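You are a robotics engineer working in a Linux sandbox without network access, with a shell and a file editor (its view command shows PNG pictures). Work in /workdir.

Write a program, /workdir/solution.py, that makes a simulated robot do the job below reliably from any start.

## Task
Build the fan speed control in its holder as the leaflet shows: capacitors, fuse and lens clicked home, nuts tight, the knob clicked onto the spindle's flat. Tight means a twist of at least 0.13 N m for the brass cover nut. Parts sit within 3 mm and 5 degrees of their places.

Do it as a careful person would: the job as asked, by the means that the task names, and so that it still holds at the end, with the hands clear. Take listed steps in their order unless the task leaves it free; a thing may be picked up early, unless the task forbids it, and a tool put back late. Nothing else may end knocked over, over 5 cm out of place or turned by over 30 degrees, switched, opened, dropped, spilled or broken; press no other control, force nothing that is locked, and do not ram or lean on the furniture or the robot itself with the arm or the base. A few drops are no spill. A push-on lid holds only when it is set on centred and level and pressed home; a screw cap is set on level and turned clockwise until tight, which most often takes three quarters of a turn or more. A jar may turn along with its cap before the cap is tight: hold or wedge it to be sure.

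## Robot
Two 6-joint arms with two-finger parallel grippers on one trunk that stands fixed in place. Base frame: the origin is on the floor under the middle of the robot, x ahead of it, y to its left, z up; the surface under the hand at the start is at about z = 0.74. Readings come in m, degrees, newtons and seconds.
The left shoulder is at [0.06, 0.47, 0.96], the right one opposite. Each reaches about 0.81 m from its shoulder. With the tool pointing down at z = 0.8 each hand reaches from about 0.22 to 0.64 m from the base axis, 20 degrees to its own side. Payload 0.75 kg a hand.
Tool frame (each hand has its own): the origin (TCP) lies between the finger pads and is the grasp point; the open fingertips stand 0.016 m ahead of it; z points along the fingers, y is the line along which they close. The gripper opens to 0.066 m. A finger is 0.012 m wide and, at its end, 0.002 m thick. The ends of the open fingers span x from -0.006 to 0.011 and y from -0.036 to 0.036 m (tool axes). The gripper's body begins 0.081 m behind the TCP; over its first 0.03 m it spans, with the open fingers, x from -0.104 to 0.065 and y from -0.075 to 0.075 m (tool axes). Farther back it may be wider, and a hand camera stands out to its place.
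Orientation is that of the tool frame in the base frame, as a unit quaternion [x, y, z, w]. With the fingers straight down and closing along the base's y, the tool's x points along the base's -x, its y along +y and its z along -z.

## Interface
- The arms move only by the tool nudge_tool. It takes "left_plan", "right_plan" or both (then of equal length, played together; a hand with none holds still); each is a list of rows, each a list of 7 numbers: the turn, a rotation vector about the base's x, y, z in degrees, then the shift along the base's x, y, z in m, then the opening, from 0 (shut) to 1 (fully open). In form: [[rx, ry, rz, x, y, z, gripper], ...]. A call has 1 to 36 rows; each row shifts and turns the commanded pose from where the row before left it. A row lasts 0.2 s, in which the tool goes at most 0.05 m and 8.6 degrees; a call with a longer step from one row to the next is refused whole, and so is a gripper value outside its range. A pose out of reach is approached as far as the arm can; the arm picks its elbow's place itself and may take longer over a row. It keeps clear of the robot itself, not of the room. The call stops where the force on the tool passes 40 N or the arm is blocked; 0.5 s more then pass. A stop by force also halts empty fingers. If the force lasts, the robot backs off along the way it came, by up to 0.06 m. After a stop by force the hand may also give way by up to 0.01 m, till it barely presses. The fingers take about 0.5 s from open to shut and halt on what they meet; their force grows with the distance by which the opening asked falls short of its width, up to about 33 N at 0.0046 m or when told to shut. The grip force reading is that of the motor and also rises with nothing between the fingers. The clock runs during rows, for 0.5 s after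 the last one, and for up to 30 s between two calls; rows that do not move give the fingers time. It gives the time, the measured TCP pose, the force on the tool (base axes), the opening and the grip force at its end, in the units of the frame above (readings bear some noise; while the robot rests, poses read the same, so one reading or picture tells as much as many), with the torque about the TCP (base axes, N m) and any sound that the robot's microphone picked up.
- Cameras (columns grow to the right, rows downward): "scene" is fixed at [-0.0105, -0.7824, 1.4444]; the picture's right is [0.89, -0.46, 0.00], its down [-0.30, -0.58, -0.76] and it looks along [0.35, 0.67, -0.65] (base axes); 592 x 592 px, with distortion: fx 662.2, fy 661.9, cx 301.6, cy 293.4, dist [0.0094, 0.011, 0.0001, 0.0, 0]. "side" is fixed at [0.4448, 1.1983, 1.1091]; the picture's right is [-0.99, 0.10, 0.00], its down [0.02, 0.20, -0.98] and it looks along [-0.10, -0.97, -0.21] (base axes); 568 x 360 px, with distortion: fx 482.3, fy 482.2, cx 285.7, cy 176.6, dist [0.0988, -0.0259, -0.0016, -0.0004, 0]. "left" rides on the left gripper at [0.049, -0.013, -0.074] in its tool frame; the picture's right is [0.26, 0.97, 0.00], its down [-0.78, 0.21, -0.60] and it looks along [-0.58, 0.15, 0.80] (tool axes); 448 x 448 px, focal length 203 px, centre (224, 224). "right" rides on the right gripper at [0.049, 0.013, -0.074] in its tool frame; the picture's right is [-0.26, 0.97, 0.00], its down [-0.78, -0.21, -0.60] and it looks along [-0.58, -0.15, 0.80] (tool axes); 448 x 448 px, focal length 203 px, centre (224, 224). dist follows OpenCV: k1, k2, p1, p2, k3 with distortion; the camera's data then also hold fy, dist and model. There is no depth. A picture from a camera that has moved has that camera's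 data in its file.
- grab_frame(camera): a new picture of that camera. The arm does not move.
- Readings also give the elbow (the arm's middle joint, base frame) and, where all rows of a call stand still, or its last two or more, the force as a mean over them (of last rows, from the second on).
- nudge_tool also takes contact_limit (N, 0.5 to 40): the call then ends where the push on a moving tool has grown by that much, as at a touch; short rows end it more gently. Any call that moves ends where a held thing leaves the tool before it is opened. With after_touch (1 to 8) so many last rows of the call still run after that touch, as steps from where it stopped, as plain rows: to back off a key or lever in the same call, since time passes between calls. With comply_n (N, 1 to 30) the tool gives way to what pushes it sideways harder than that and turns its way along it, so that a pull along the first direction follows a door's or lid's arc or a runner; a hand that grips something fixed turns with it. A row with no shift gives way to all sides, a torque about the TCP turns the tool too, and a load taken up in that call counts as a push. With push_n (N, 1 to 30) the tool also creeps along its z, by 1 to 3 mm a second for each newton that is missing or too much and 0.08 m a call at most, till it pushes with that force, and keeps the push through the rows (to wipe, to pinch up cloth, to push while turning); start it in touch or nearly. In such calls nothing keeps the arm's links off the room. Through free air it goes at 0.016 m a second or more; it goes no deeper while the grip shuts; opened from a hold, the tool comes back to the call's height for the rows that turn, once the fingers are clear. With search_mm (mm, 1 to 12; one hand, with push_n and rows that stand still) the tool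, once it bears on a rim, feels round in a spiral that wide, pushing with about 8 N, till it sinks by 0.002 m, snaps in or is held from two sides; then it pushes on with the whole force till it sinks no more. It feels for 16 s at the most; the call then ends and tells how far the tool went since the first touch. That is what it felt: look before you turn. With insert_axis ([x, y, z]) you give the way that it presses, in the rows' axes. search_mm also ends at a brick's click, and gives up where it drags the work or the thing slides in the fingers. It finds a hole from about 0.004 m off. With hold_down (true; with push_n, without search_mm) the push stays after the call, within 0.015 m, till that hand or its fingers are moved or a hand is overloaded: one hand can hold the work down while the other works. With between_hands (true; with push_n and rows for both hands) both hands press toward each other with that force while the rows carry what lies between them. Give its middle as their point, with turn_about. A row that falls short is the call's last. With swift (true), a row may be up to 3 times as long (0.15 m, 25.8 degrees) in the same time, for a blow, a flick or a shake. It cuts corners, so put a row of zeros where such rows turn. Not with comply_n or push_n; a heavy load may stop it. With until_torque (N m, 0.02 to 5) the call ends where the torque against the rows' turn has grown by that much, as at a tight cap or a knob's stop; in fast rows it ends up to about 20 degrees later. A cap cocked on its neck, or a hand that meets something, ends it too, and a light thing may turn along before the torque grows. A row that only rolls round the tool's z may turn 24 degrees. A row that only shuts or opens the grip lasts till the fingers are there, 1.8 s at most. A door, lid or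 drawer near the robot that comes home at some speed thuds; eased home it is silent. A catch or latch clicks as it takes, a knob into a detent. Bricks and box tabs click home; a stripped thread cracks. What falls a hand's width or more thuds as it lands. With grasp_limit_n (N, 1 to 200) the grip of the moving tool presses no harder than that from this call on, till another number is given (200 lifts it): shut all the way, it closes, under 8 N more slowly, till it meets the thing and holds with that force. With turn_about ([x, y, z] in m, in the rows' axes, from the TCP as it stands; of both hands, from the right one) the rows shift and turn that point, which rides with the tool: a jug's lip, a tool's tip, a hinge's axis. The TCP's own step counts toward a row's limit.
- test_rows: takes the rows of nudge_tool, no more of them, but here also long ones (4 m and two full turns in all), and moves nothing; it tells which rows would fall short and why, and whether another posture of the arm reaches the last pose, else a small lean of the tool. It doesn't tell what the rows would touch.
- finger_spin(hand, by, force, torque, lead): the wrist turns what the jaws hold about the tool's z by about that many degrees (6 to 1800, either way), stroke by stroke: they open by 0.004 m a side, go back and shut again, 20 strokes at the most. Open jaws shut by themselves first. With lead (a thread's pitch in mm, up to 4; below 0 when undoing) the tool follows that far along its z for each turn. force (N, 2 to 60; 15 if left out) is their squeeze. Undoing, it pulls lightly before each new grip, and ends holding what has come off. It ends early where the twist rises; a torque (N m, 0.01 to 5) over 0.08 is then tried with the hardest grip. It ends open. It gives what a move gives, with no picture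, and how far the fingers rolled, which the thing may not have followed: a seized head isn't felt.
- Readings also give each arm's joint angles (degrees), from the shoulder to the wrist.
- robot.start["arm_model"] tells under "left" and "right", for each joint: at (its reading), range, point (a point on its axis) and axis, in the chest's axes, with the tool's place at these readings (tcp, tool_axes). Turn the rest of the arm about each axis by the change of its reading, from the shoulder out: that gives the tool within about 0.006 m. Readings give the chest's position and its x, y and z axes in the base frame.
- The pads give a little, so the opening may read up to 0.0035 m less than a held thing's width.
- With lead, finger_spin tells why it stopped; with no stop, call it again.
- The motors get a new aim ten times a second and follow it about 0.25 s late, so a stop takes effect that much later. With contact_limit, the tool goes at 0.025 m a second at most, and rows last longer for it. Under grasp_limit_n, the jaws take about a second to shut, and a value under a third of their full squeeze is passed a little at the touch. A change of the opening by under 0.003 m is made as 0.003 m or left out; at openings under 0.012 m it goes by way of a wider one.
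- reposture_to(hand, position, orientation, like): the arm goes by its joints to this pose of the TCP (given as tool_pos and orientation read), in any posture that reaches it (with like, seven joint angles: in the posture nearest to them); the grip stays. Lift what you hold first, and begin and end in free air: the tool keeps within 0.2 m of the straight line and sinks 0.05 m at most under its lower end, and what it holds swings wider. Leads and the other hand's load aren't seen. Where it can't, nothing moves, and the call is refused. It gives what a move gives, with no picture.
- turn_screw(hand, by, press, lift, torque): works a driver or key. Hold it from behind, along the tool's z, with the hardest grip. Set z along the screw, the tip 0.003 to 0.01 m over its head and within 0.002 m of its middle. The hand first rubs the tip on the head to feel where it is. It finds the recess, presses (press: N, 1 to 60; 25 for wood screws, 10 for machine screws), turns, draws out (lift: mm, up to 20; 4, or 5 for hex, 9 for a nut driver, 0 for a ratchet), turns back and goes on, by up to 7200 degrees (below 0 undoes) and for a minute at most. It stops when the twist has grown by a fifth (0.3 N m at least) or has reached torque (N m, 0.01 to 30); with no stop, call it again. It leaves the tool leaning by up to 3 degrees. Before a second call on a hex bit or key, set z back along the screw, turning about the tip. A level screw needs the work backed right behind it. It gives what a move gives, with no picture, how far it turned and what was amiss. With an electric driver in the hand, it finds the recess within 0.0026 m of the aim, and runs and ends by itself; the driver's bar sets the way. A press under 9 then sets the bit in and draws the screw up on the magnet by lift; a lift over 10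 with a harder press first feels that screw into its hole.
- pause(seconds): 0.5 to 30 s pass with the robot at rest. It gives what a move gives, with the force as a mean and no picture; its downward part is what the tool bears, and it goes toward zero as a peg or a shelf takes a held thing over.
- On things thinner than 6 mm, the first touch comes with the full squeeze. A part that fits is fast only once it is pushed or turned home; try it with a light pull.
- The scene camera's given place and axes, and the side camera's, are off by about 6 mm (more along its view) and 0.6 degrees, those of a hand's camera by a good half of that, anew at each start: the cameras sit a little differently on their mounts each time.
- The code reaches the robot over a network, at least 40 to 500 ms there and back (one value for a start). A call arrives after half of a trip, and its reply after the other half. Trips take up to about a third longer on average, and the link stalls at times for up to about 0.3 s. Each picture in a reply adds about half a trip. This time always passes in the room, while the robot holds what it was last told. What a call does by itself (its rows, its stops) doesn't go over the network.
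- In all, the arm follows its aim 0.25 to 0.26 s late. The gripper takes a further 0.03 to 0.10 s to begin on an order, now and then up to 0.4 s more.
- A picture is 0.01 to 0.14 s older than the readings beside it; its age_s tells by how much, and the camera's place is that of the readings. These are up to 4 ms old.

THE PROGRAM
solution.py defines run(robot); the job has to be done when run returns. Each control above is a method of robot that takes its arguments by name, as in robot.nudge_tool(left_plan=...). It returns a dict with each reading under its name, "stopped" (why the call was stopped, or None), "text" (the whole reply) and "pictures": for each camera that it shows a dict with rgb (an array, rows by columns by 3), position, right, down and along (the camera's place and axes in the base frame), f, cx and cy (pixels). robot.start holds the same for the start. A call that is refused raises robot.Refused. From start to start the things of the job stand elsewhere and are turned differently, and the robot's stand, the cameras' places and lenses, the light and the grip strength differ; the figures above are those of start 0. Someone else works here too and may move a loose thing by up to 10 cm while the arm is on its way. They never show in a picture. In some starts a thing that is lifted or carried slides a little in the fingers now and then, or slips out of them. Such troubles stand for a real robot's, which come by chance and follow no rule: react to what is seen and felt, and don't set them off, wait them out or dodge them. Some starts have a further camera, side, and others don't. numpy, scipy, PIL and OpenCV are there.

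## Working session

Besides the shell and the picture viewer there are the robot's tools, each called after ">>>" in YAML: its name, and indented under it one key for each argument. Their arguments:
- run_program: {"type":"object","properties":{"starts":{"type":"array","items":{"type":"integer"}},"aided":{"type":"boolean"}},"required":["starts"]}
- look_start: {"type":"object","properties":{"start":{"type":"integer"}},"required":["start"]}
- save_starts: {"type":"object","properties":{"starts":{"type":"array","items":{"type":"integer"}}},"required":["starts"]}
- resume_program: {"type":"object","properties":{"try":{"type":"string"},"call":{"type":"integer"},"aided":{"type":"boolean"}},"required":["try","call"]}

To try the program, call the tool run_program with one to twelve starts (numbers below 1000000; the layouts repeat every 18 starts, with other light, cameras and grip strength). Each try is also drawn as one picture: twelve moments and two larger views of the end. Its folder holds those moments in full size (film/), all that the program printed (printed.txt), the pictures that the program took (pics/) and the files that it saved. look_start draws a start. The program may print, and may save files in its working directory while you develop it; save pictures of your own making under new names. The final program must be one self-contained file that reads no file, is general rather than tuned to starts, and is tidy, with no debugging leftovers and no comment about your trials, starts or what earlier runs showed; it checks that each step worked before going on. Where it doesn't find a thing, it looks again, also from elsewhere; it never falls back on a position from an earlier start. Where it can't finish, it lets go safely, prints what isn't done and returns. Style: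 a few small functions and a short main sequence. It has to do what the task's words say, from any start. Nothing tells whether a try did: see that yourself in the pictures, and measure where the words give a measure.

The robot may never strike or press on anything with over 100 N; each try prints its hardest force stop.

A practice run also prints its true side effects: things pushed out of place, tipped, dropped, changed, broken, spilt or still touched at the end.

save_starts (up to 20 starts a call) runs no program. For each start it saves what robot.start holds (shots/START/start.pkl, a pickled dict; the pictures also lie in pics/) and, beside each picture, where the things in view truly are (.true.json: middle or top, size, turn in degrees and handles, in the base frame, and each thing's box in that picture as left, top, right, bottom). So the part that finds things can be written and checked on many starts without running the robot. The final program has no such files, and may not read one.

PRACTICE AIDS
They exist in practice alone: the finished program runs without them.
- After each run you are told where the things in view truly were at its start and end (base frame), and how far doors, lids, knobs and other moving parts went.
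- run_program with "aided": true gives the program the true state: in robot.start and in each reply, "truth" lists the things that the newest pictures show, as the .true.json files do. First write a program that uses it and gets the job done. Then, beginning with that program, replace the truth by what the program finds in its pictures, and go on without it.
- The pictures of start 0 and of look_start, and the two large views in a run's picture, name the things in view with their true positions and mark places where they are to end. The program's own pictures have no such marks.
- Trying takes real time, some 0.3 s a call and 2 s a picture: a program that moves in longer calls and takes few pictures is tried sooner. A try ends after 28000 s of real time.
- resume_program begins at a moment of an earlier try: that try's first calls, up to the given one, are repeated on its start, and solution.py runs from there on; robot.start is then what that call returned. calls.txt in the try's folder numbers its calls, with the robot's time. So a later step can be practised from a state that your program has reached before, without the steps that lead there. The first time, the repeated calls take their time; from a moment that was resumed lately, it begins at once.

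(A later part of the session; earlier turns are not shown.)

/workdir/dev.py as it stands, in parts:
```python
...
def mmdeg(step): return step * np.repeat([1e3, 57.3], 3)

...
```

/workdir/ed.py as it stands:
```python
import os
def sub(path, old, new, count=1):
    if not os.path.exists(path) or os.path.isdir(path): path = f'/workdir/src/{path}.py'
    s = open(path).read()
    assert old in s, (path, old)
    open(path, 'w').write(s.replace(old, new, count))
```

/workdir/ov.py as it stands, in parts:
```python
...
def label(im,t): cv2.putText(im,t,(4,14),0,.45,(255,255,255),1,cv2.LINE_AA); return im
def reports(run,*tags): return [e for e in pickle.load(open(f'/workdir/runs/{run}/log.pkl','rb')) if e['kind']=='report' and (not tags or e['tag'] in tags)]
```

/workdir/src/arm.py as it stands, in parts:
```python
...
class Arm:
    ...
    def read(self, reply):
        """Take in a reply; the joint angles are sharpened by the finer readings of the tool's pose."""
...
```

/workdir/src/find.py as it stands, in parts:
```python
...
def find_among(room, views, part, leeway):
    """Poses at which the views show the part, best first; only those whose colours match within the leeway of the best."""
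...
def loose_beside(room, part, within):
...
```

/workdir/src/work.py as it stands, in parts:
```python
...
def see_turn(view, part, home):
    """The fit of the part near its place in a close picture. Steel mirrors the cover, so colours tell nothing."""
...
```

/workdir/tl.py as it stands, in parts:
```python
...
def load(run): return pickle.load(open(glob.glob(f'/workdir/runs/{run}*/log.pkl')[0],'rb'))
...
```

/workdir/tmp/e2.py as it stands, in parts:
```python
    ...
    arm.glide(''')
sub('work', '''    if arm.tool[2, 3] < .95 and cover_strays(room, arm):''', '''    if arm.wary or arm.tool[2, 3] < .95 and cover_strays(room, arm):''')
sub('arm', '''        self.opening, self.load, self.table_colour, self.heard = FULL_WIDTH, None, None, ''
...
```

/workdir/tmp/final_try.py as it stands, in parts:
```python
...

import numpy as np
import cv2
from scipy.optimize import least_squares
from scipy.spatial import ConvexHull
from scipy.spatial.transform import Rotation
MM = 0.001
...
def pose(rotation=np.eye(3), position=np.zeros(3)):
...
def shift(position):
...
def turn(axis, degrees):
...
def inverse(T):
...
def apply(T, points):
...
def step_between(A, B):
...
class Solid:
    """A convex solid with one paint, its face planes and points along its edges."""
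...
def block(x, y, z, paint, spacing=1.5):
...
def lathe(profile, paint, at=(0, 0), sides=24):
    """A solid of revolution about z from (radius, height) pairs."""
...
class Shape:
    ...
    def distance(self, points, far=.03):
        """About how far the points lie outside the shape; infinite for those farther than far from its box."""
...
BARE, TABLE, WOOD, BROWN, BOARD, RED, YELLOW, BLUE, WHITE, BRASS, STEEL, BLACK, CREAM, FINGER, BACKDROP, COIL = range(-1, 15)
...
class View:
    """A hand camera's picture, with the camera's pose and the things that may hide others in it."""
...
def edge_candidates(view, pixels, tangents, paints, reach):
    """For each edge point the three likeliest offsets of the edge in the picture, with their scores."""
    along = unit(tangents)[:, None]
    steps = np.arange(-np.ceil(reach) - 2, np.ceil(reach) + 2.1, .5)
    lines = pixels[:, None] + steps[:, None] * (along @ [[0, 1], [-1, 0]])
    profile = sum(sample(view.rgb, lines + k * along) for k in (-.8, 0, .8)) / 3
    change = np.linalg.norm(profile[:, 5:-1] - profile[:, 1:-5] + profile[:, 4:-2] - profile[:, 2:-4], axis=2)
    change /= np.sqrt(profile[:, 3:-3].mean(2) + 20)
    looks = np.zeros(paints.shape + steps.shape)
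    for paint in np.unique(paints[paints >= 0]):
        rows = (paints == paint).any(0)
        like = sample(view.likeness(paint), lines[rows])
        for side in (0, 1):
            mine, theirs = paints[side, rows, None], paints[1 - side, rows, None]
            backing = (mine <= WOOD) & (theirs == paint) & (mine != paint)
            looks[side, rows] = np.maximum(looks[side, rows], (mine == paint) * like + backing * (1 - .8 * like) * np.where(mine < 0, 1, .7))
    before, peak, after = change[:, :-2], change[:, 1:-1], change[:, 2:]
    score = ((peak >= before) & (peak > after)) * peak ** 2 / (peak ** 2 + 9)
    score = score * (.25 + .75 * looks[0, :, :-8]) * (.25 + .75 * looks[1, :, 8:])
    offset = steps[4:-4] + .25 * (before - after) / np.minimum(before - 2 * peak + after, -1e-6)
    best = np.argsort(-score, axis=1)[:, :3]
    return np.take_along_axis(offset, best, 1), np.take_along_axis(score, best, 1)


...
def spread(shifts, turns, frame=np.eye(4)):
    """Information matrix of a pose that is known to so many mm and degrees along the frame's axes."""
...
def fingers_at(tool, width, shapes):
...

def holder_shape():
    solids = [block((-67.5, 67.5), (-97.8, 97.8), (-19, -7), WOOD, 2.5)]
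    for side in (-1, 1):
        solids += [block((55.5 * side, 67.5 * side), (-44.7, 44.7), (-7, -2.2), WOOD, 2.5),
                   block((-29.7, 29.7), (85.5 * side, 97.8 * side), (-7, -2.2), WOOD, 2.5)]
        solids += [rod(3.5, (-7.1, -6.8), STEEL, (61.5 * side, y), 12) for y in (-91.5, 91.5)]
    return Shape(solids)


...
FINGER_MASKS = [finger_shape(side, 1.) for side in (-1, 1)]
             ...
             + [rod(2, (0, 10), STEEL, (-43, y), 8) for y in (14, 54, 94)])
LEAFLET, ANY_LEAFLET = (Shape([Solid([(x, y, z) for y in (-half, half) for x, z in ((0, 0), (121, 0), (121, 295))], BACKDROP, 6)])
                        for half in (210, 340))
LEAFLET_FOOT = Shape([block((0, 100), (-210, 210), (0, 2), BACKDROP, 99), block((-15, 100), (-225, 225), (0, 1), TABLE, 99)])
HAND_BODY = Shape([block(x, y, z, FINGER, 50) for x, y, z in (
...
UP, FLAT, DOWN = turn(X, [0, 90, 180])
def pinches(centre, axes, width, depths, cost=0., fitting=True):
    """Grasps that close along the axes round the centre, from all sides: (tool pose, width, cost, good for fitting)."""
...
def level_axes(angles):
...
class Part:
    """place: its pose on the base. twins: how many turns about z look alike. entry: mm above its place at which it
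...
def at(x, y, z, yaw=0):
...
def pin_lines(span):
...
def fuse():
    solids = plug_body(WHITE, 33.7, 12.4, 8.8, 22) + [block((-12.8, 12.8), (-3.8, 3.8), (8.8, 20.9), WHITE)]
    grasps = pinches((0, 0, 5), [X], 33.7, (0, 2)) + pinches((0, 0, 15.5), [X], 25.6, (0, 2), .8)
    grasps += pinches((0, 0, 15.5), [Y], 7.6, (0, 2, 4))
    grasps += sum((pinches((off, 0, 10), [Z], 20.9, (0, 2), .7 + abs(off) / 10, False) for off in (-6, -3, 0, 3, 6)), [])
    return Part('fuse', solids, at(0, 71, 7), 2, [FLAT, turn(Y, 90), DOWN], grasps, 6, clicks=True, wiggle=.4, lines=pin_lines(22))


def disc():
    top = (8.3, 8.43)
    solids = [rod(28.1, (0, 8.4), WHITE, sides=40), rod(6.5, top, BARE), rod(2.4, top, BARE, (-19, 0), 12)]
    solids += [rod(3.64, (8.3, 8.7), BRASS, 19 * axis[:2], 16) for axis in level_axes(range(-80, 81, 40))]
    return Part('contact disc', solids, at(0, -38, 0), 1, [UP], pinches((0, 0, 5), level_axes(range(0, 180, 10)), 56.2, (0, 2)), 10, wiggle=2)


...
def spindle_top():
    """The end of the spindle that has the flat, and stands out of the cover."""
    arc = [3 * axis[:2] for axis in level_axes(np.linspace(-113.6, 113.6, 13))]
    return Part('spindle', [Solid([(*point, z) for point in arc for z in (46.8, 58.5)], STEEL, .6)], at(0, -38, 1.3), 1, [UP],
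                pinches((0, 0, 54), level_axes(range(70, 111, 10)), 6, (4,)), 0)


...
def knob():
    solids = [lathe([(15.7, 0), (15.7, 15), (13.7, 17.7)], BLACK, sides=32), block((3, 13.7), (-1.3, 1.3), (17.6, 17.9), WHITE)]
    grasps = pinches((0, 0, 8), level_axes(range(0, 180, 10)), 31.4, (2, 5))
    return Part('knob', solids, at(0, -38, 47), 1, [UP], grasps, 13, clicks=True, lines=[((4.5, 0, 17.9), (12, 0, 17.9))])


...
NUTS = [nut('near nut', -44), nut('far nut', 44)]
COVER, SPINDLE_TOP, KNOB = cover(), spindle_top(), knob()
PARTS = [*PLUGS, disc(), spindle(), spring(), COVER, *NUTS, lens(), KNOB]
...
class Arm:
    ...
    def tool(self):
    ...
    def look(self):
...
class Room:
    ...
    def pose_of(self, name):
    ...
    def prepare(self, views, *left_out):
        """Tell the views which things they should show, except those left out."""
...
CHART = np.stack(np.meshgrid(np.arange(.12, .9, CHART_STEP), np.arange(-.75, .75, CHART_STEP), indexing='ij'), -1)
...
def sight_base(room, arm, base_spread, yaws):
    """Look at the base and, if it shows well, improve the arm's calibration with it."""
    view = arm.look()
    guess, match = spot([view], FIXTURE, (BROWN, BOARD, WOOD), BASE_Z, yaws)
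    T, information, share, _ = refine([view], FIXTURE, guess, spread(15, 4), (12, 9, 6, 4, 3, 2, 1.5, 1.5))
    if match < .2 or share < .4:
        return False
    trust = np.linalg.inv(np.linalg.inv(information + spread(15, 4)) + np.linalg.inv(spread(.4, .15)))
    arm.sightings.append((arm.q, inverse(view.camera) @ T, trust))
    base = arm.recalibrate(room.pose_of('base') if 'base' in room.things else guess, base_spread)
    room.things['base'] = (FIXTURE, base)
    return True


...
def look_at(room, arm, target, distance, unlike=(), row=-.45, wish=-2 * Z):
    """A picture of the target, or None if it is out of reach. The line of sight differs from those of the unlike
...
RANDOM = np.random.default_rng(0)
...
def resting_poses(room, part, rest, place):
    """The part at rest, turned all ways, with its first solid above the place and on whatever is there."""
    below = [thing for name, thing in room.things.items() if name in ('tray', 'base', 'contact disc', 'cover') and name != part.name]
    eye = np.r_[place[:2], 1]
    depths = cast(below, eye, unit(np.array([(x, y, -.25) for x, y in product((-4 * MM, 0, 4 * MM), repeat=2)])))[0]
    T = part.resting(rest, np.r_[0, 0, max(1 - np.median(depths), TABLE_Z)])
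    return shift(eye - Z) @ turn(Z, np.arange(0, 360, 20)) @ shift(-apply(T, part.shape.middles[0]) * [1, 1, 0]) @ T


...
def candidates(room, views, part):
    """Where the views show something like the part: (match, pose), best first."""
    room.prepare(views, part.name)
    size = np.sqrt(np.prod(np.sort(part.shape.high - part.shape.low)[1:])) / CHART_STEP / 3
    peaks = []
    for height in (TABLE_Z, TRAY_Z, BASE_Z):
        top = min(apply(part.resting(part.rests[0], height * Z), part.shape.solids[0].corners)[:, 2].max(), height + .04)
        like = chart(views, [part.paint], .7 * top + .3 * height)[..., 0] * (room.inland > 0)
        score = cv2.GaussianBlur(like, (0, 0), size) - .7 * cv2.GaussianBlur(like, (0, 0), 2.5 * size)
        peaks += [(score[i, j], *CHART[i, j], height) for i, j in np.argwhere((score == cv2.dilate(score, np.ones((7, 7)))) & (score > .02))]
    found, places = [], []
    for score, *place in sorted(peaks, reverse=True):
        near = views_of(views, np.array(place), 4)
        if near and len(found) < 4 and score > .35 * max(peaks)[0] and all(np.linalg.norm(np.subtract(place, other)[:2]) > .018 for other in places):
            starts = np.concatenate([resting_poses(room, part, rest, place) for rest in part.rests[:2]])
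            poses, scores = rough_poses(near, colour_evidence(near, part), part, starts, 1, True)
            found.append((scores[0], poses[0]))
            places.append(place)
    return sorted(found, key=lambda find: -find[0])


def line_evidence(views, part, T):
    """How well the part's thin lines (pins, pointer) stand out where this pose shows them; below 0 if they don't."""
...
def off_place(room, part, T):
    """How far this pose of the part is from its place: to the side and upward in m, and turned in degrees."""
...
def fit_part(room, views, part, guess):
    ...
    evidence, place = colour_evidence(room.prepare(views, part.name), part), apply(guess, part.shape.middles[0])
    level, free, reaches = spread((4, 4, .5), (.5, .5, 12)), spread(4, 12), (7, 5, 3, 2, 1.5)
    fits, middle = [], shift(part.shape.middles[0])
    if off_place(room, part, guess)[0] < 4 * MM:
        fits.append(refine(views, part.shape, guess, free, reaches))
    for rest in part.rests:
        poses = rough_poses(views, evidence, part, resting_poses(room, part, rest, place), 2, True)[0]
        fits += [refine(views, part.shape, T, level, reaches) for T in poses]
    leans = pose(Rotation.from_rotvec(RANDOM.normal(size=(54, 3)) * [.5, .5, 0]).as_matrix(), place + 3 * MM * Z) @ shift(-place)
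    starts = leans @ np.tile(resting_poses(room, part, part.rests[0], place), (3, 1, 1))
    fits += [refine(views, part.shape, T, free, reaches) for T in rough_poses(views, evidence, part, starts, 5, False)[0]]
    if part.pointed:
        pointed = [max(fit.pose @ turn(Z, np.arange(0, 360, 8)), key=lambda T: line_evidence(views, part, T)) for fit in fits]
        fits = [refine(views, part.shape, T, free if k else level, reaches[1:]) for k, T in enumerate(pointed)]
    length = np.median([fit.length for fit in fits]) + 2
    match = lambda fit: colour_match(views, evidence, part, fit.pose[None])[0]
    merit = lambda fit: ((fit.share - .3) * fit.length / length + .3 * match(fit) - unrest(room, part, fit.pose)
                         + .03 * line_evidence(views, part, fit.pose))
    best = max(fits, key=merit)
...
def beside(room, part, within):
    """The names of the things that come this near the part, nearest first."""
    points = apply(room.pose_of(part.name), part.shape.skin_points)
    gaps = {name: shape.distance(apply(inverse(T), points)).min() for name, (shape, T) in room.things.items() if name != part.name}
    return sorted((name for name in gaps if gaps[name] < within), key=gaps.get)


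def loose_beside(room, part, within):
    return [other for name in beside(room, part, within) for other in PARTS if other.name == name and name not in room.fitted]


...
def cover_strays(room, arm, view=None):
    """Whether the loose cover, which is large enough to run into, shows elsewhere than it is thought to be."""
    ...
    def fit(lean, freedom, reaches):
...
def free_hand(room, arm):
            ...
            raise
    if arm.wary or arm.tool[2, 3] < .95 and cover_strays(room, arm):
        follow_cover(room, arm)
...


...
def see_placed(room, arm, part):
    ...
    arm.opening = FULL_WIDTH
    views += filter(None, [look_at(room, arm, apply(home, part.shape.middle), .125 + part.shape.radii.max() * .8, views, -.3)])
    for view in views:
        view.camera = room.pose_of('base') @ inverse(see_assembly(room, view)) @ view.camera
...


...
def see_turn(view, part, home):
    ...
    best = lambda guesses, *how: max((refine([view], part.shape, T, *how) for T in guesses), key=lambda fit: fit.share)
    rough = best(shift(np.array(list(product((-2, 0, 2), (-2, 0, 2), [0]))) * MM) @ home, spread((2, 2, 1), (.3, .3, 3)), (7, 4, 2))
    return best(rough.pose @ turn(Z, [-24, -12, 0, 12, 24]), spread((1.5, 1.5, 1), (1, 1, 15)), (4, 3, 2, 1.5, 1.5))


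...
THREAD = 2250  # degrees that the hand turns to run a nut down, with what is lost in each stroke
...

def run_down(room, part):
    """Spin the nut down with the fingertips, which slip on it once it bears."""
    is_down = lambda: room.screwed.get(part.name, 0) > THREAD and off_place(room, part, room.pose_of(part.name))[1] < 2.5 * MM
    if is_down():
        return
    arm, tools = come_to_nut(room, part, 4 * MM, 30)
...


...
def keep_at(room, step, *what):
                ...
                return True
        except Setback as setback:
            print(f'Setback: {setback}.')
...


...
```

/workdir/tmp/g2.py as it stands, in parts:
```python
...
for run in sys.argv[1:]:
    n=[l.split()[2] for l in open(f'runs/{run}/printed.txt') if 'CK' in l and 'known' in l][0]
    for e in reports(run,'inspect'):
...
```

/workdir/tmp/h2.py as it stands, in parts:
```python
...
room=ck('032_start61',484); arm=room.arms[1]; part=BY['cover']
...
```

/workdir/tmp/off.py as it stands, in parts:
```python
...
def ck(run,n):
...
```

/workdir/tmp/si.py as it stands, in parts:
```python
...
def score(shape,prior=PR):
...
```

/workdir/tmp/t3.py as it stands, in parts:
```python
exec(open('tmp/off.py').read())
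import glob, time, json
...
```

```bash
cd /workdir; cat > tmp/e3.py <<'E'
from ed import sub
sub('find', '''        return False
    view = view or arm.look()
''', '''        return False
    if arm.wary:
        return True
    view = view or arm.look()
''')
sub('work', '''    if arm.wary or arm.tool[2, 3] < .95 and cover_strays(room, arm):''', '''    if arm.tool[2, 3] < .95 and cover_strays(room, arm):''')
sub('main', '''        except Setback as setback:''', '''        except (Setback, ValueError) as setback:''')
sub('vision', '''            backing = (mine <= WOOD) & (theirs == paint) & (mine != paint)
            looks[side, rows] = np.maximum(looks[side, rows], (mine == paint) * like + backing * (1 - .8 * like) * np.where(mine < 0, 1, .7))
''', '''            backing = ((mine <= WOOD) & (theirs == paint) & (mine != paint)) * np.where(mine < 0, 1, .7)
            looks[side, rows] = np.maximum(looks[side, rows], (mine == paint) * like + backing * (1 - .8 * like))
''')
sub('models', '''def holder_shape():''', '''def leaflet_shape(half_width):
    corners = [(x, y, z) for y in (-half_width, half_width) for x, z in ((0, 0), (121, 0), (121, 295))]
    return Shape([Solid(corners, BACKDROP, 6)])


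def holder_shape():''')
sub('models', '''LEAFLET, ANY_LEAFLET = (Shape([Solid([(x, y, z) for y in (-half, half) for x, z in ((0, 0), (121, 0), (121, 295))], BACKDROP, 6)])
                        for half in (210, 340))
''', '''LEAFLET, ANY_LEAFLET = leaflet_shape(210), leaflet_shape(340)
''')
sub('parts', '''    return Part('fuse', solids, at(0, 71, 7), 2, [FLAT, turn(Y, 90), DOWN], grasps, 6, clicks=True, wiggle=.4, lines=pin_lines(22))
''', '''    return Part('fuse', solids, at(0, 71, 7), 2, [FLAT, turn(Y, 90), DOWN], grasps, 6, clicks=True, wiggle=.4,
                lines=pin_lines(22))
''')
sub('parts', '''    return Part('contact disc', solids, at(0, -38, 0), 1, [UP], pinches((0, 0, 5), level_axes(range(0, 180, 10)), 56.2, (0, 2)), 10, wiggle=2)
''', '''    grasps = pinches((0, 0, 5), level_axes(range(0, 180, 10)), 56.2, (0, 2))
    return Part('contact disc', solids, at(0, -38, 0), 1, [UP], grasps, 10, wiggle=2)
''')
sub('parts', '''    return Part('spindle', [Solid([(*point, z) for point in arc for z in (46.8, 58.5)], STEEL, .6)], at(0, -38, 1.3), 1, [UP],
                pinches((0, 0, 54), level_axes(range(70, 111, 10)), 6, (4,)), 0)
''', '''    solids = [Solid([(*point, z) for point in arc for z in (46.8, 58.5)], STEEL, .6)]
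    grasps = pinches((0, 0, 54), level_axes(range(70, 111, 10)), 6, (4,))
    return Part('spindle', solids, at(0, -38, 1.3), 1, [UP], grasps, 0)
''')
sub('parts', '''    solids = [lathe([(15.7, 0), (15.7, 15), (13.7, 17.7)], BLACK, sides=32), block((3, 13.7), (-1.3, 1.3), (17.6, 17.9), WHITE)]
''', '''    solids = [lathe([(15.7, 0), (15.7, 15), (13.7, 17.7)], BLACK, sides=32),
              block((3, 13.7), (-1.3, 1.3), (17.6, 17.9), WHITE)]
''')
sub('find', '''    below = [thing for name, thing in room.things.items() if name in ('tray', 'base', 'contact disc', 'cover') and name != part.name]
''', '''    below = [thing for name, thing in room.things.items()
             if name in ('tray', 'base', 'contact disc', 'cover') and name != part.name]
''')
sub('find', '''        peaks += [(score[i, j], *CHART[i, j], height) for i, j in np.argwhere((score == cv2.dilate(score, np.ones((7, 7)))) & (score > .02))]
''', '''        highest = (score == cv2.dilate(score, np.ones((7, 7)))) & (score > .02)
        peaks += [(score[i, j], *CHART[i, j], height) for i, j in np.argwhere(highest)]
''')
sub('find', '''        if near and len(found) < 4 and score > .35 * max(peaks)[0] and all(np.linalg.norm(np.subtract(place, other)[:2]) > .018 for other in places):
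''', '''        apart = all(np.linalg.norm(np.subtract(place, other)[:2]) > .018 for other in places)
        if near and apart and len(found) < 4 and score > .35 * max(peaks)[0]:
''')
sub('find', '''    leans = pose(Rotation.from_rotvec(RANDOM.normal(size=(54, 3)) * [.5, .5, 0]).as_matrix(), place + 3 * MM * Z) @ shift(-place)
    starts = leans @ np.tile(''', '''    leans = pose(Rotation.from_rotvec(RANDOM.normal(size=(54, 3)) * [.5, .5, 0]).as_matrix(), place + 3 * MM * Z)
    starts = leans @ shift(-place) @ np.tile(''')
sub('find', '''        pointed = [max(fit.pose @ turn(Z, np.arange(0, 360, 8)), key=lambda T: line_evidence(views, part, T)) for fit in fits]
''', '''        turns = turn(Z, np.arange(0, 360, 8))
        pointed = [max(fit.pose @ turns, key=lambda T: line_evidence(views, part, T)) for fit in fits]
''')
sub('find', '''    gaps = {name: shape.distance(apply(inverse(T), points)).min() for name, (shape, T) in room.things.items() if name != part.name}
''', '''    gaps = {name: shape.distance(apply(inverse(T), points)).min()
            for name, (shape, T) in room.things.items() if name != part.name}
''')
sub('find', '''    return [other for name in beside(room, part, within) for other in PARTS if other.name == name and name not in room.fitted]
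''', '''    loose = {other.name: other for other in PARTS if other.name not in room.fitted}
    return [loose[name] for name in beside(room, part, within) if name in loose]
''')
sub('work', '''    views += filter(None, [look_at(room, arm, apply(home, part.shape.middle), .125 + part.shape.radii.max() * .8, views, -.3)])
''', '''    distance = .125 + part.shape.radii.max() * .8
    views += filter(None, [look_at(room, arm, apply(home, part.shape.middle), distance, views, -.3)])
''')
sub('work', '''    rough = best(shift(np.array(list(product((-2, 0, 2), (-2, 0, 2), [0]))) * MM) @ home, spread((2, 2, 1), (.3, .3, 3)), (7, 4, 2))
''', '''    grid = np.array(list(product((-2, 0, 2), (-2, 0, 2), [0]))) * MM
    rough = best(shift(grid) @ home, spread((2, 2, 1), (.3, .3, 3)), (7, 4, 2))
''')
sub('work', '''    is_down = lambda: room.screwed.get(part.name, 0) > THREAD and off_place(room, part, room.pose_of(part.name))[1] < 2.5 * MM
    if is_down():
''', '''    if is_down(room, part):
''')
sub('work', '''        if is_down():
''', '''        if is_down(room, part):
''')
sub('work', '''def run_down(room, part):''', '''def is_down(room, part):
    return room.screwed.get(part.name, 0) > THREAD and off_place(room, part, room.pose_of(part.name))[1] < 2.5 * MM


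def run_down(room, part):''')
sub('geo', '''import numpy as np
import cv2
''', '''import cv2
import numpy as np
''')
E
PYTHONPATH=. ./py tmp/e3.py; ./py mkfinal.py tmp/final_try.py; awk 'length>125 {print FNR": "length": "$0}' tmp/final_try.py | cut -c1-220; diff <(cat $(for f in $(cat order); do echo src_033/$f.py; done)) <(cat $(for f in $(cat order); do echo src/$f.py; done)) | grep -c '^[<>]'; cat py
```

```text
undefined set()
unused ['_', '__init__']
unused attrs set()
long lines []
2174 lines
199
#!/bin/bash
cd /workdir
OMP_NUM_THREADS=1 OPENBLAS_NUM_THREADS=1 PYTHONPATH=/workdir:$PYTHONPATH python "$@"
```

```bash
cd /workdir; ./mk dev.py; cat > tmp/c2.py <<'E'
exec(open('tmp/off.py').read())
from ov import mkview
def report(*a,**k): pass
run='033_start82'
L=pickle.load(open(f'runs/{run}/log.pkl','rb'))
n=[l.split()[2] for l in open(f'runs/{run}/printed.txt') if 'CK' in l and 'known' in l][0]
room=ck(run,n)
def mk(d):
    return View(dict(d['pic'],rgb=cv2.imread(d['file'])),d['camera'],fingers_at(d['hand']['tool'],d['hand']['width'],FINGER_MASKS),d['colour'])
views=[mk(e) for e in L if e.get('tag')=='survey']
for p in (PARTS[0],KNOB,COVER,NUTS[0]):
    T=find_among(room,views,p,.2)[0]; print(p.name,mmdeg(step_between(room.pose_of(p.name),T)),[o.name for o in loose_beside(room,p,.05)], is_down(room,p))
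e=[e for e in L if e.get('tag')=='turn'][0]
v=mk(e['views'][0]); shapes={k:s for k,(s,T) in room.things.items()}; room.things={k:(shapes[k],T) for k,T in e['things'].items()}
f=see_turn(room.prepare([v],'spindle')[0],SPINDLE_TOP,room.pose_of('base')@SPINDLE_TOP.place); print(f.share,mmdeg(step_between(e['T'],f.pose)))
E
./py tmp/c2.py & ./py tmp/t3.py 033_start81 | cut -c1-200; wait
```

```text
2318 solution.py
blue capacitor [-0.0018 -0.0015  0.0057  0.0016  0.0027  0.0002] [] False
knob [ 0.0185  0.0001  0.0053  0.0884 -0.0663  0.1144] [] False
cover [-0.0002 -0.     -0.0001 -0.0004 -0.0006 -0.0002] [] False
near nut [0.0003 0.0027 0.0002 0.0002 0.0002 0.0058] [] False
0.7185913107754349 [0. 0. 0. 0. 0. 0.]
== 033_start81 [0.5729 0.078 ]
blue cap 3.5s r w24+20 [h-147 t18 top]>[h-0 t53 low] | l w14+20 [h-90 t45 low]>[h-90 t45 top] q12=63,51 lean0.0
yellow c 7.7s l w21+20 [h20 t38 top]>[h-90 t52 low] | l w11+20 [h0 t52 low]>[h-90 t38 top] q12=56,61 lean0.0
red capa 2.5s r w26+20 [h80 t22 top]>[h90 t23 top] | l w26+20 [h-90 t37 low]>[h0 t52 top] q12=47,91 lean0.0
fuse     2.1s r w21+20 [h4 t22 low]>[h75 t22 low] | l w34+20 [h-15 t45 low]>[h-90 t45 top] q12=55,68 lean0.0
contact  0.8s l w56+10 [h-160 t30 top]>[h-20 t30 top] q12=58,56 lean0.0
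spindle  0.2s r w6+20 [h-25 t44 top]>[h60 t45 top] q12=65,44 lean0.0
spring   2.1s r w13+13 [h-11 t45 low]>[h45 t45 low] q12=63,47 lean0.0
cover    1.8s l w54+12 [h-59 t22 top]>[h75 t22 top] | l w54+12 [h-105 t38 top]>[h0 t38 top] q12=57,52 lean0.0
near nut 5.2s r w18+13 [h36 t29 low]>[h90 t30 low] | l w18+20 [h-90 t30 low]>[h0 t60 top] q12=46,88 lean0.0 | sweep l 150 h35 t15 low q2=37 | sweep l 50 h-15 t10 low q2=49
far nut  8.2s r w18+20 [h-55 t30 top]>[h90 t30 top] | l w18+20 [h-90 t37 low]>[h0 t52 top] q12=54,66 lean0.0 | sweep l 95 h10 t35 low q2=36 | sweep l 50 h-10 t35 low q2=51
lens     6.9s r w16+20 [h69 t23 top]>[h15 t23 top] | l w16+20 [h-15 t30 top]>[h0 t30 top] q12=48,68 lean0.0
knob     1.9s r w31+20 [h59 t38 top]>[h-0 t38 top] | l w31+20 [h-10 t38 top]>[h-70 t38 top] q12=52,60 lean0.0
```

```bash
cd /workdir; rm -rf src_035; cp -r src src_035; ./py mkfinal.py; python -m py_compile solution.py; cp solution.py tmp/final_035.py
```

```text
undefined set()
unused ['_', '__init__']
unused attrs set()
long lines []
2174 lines
```

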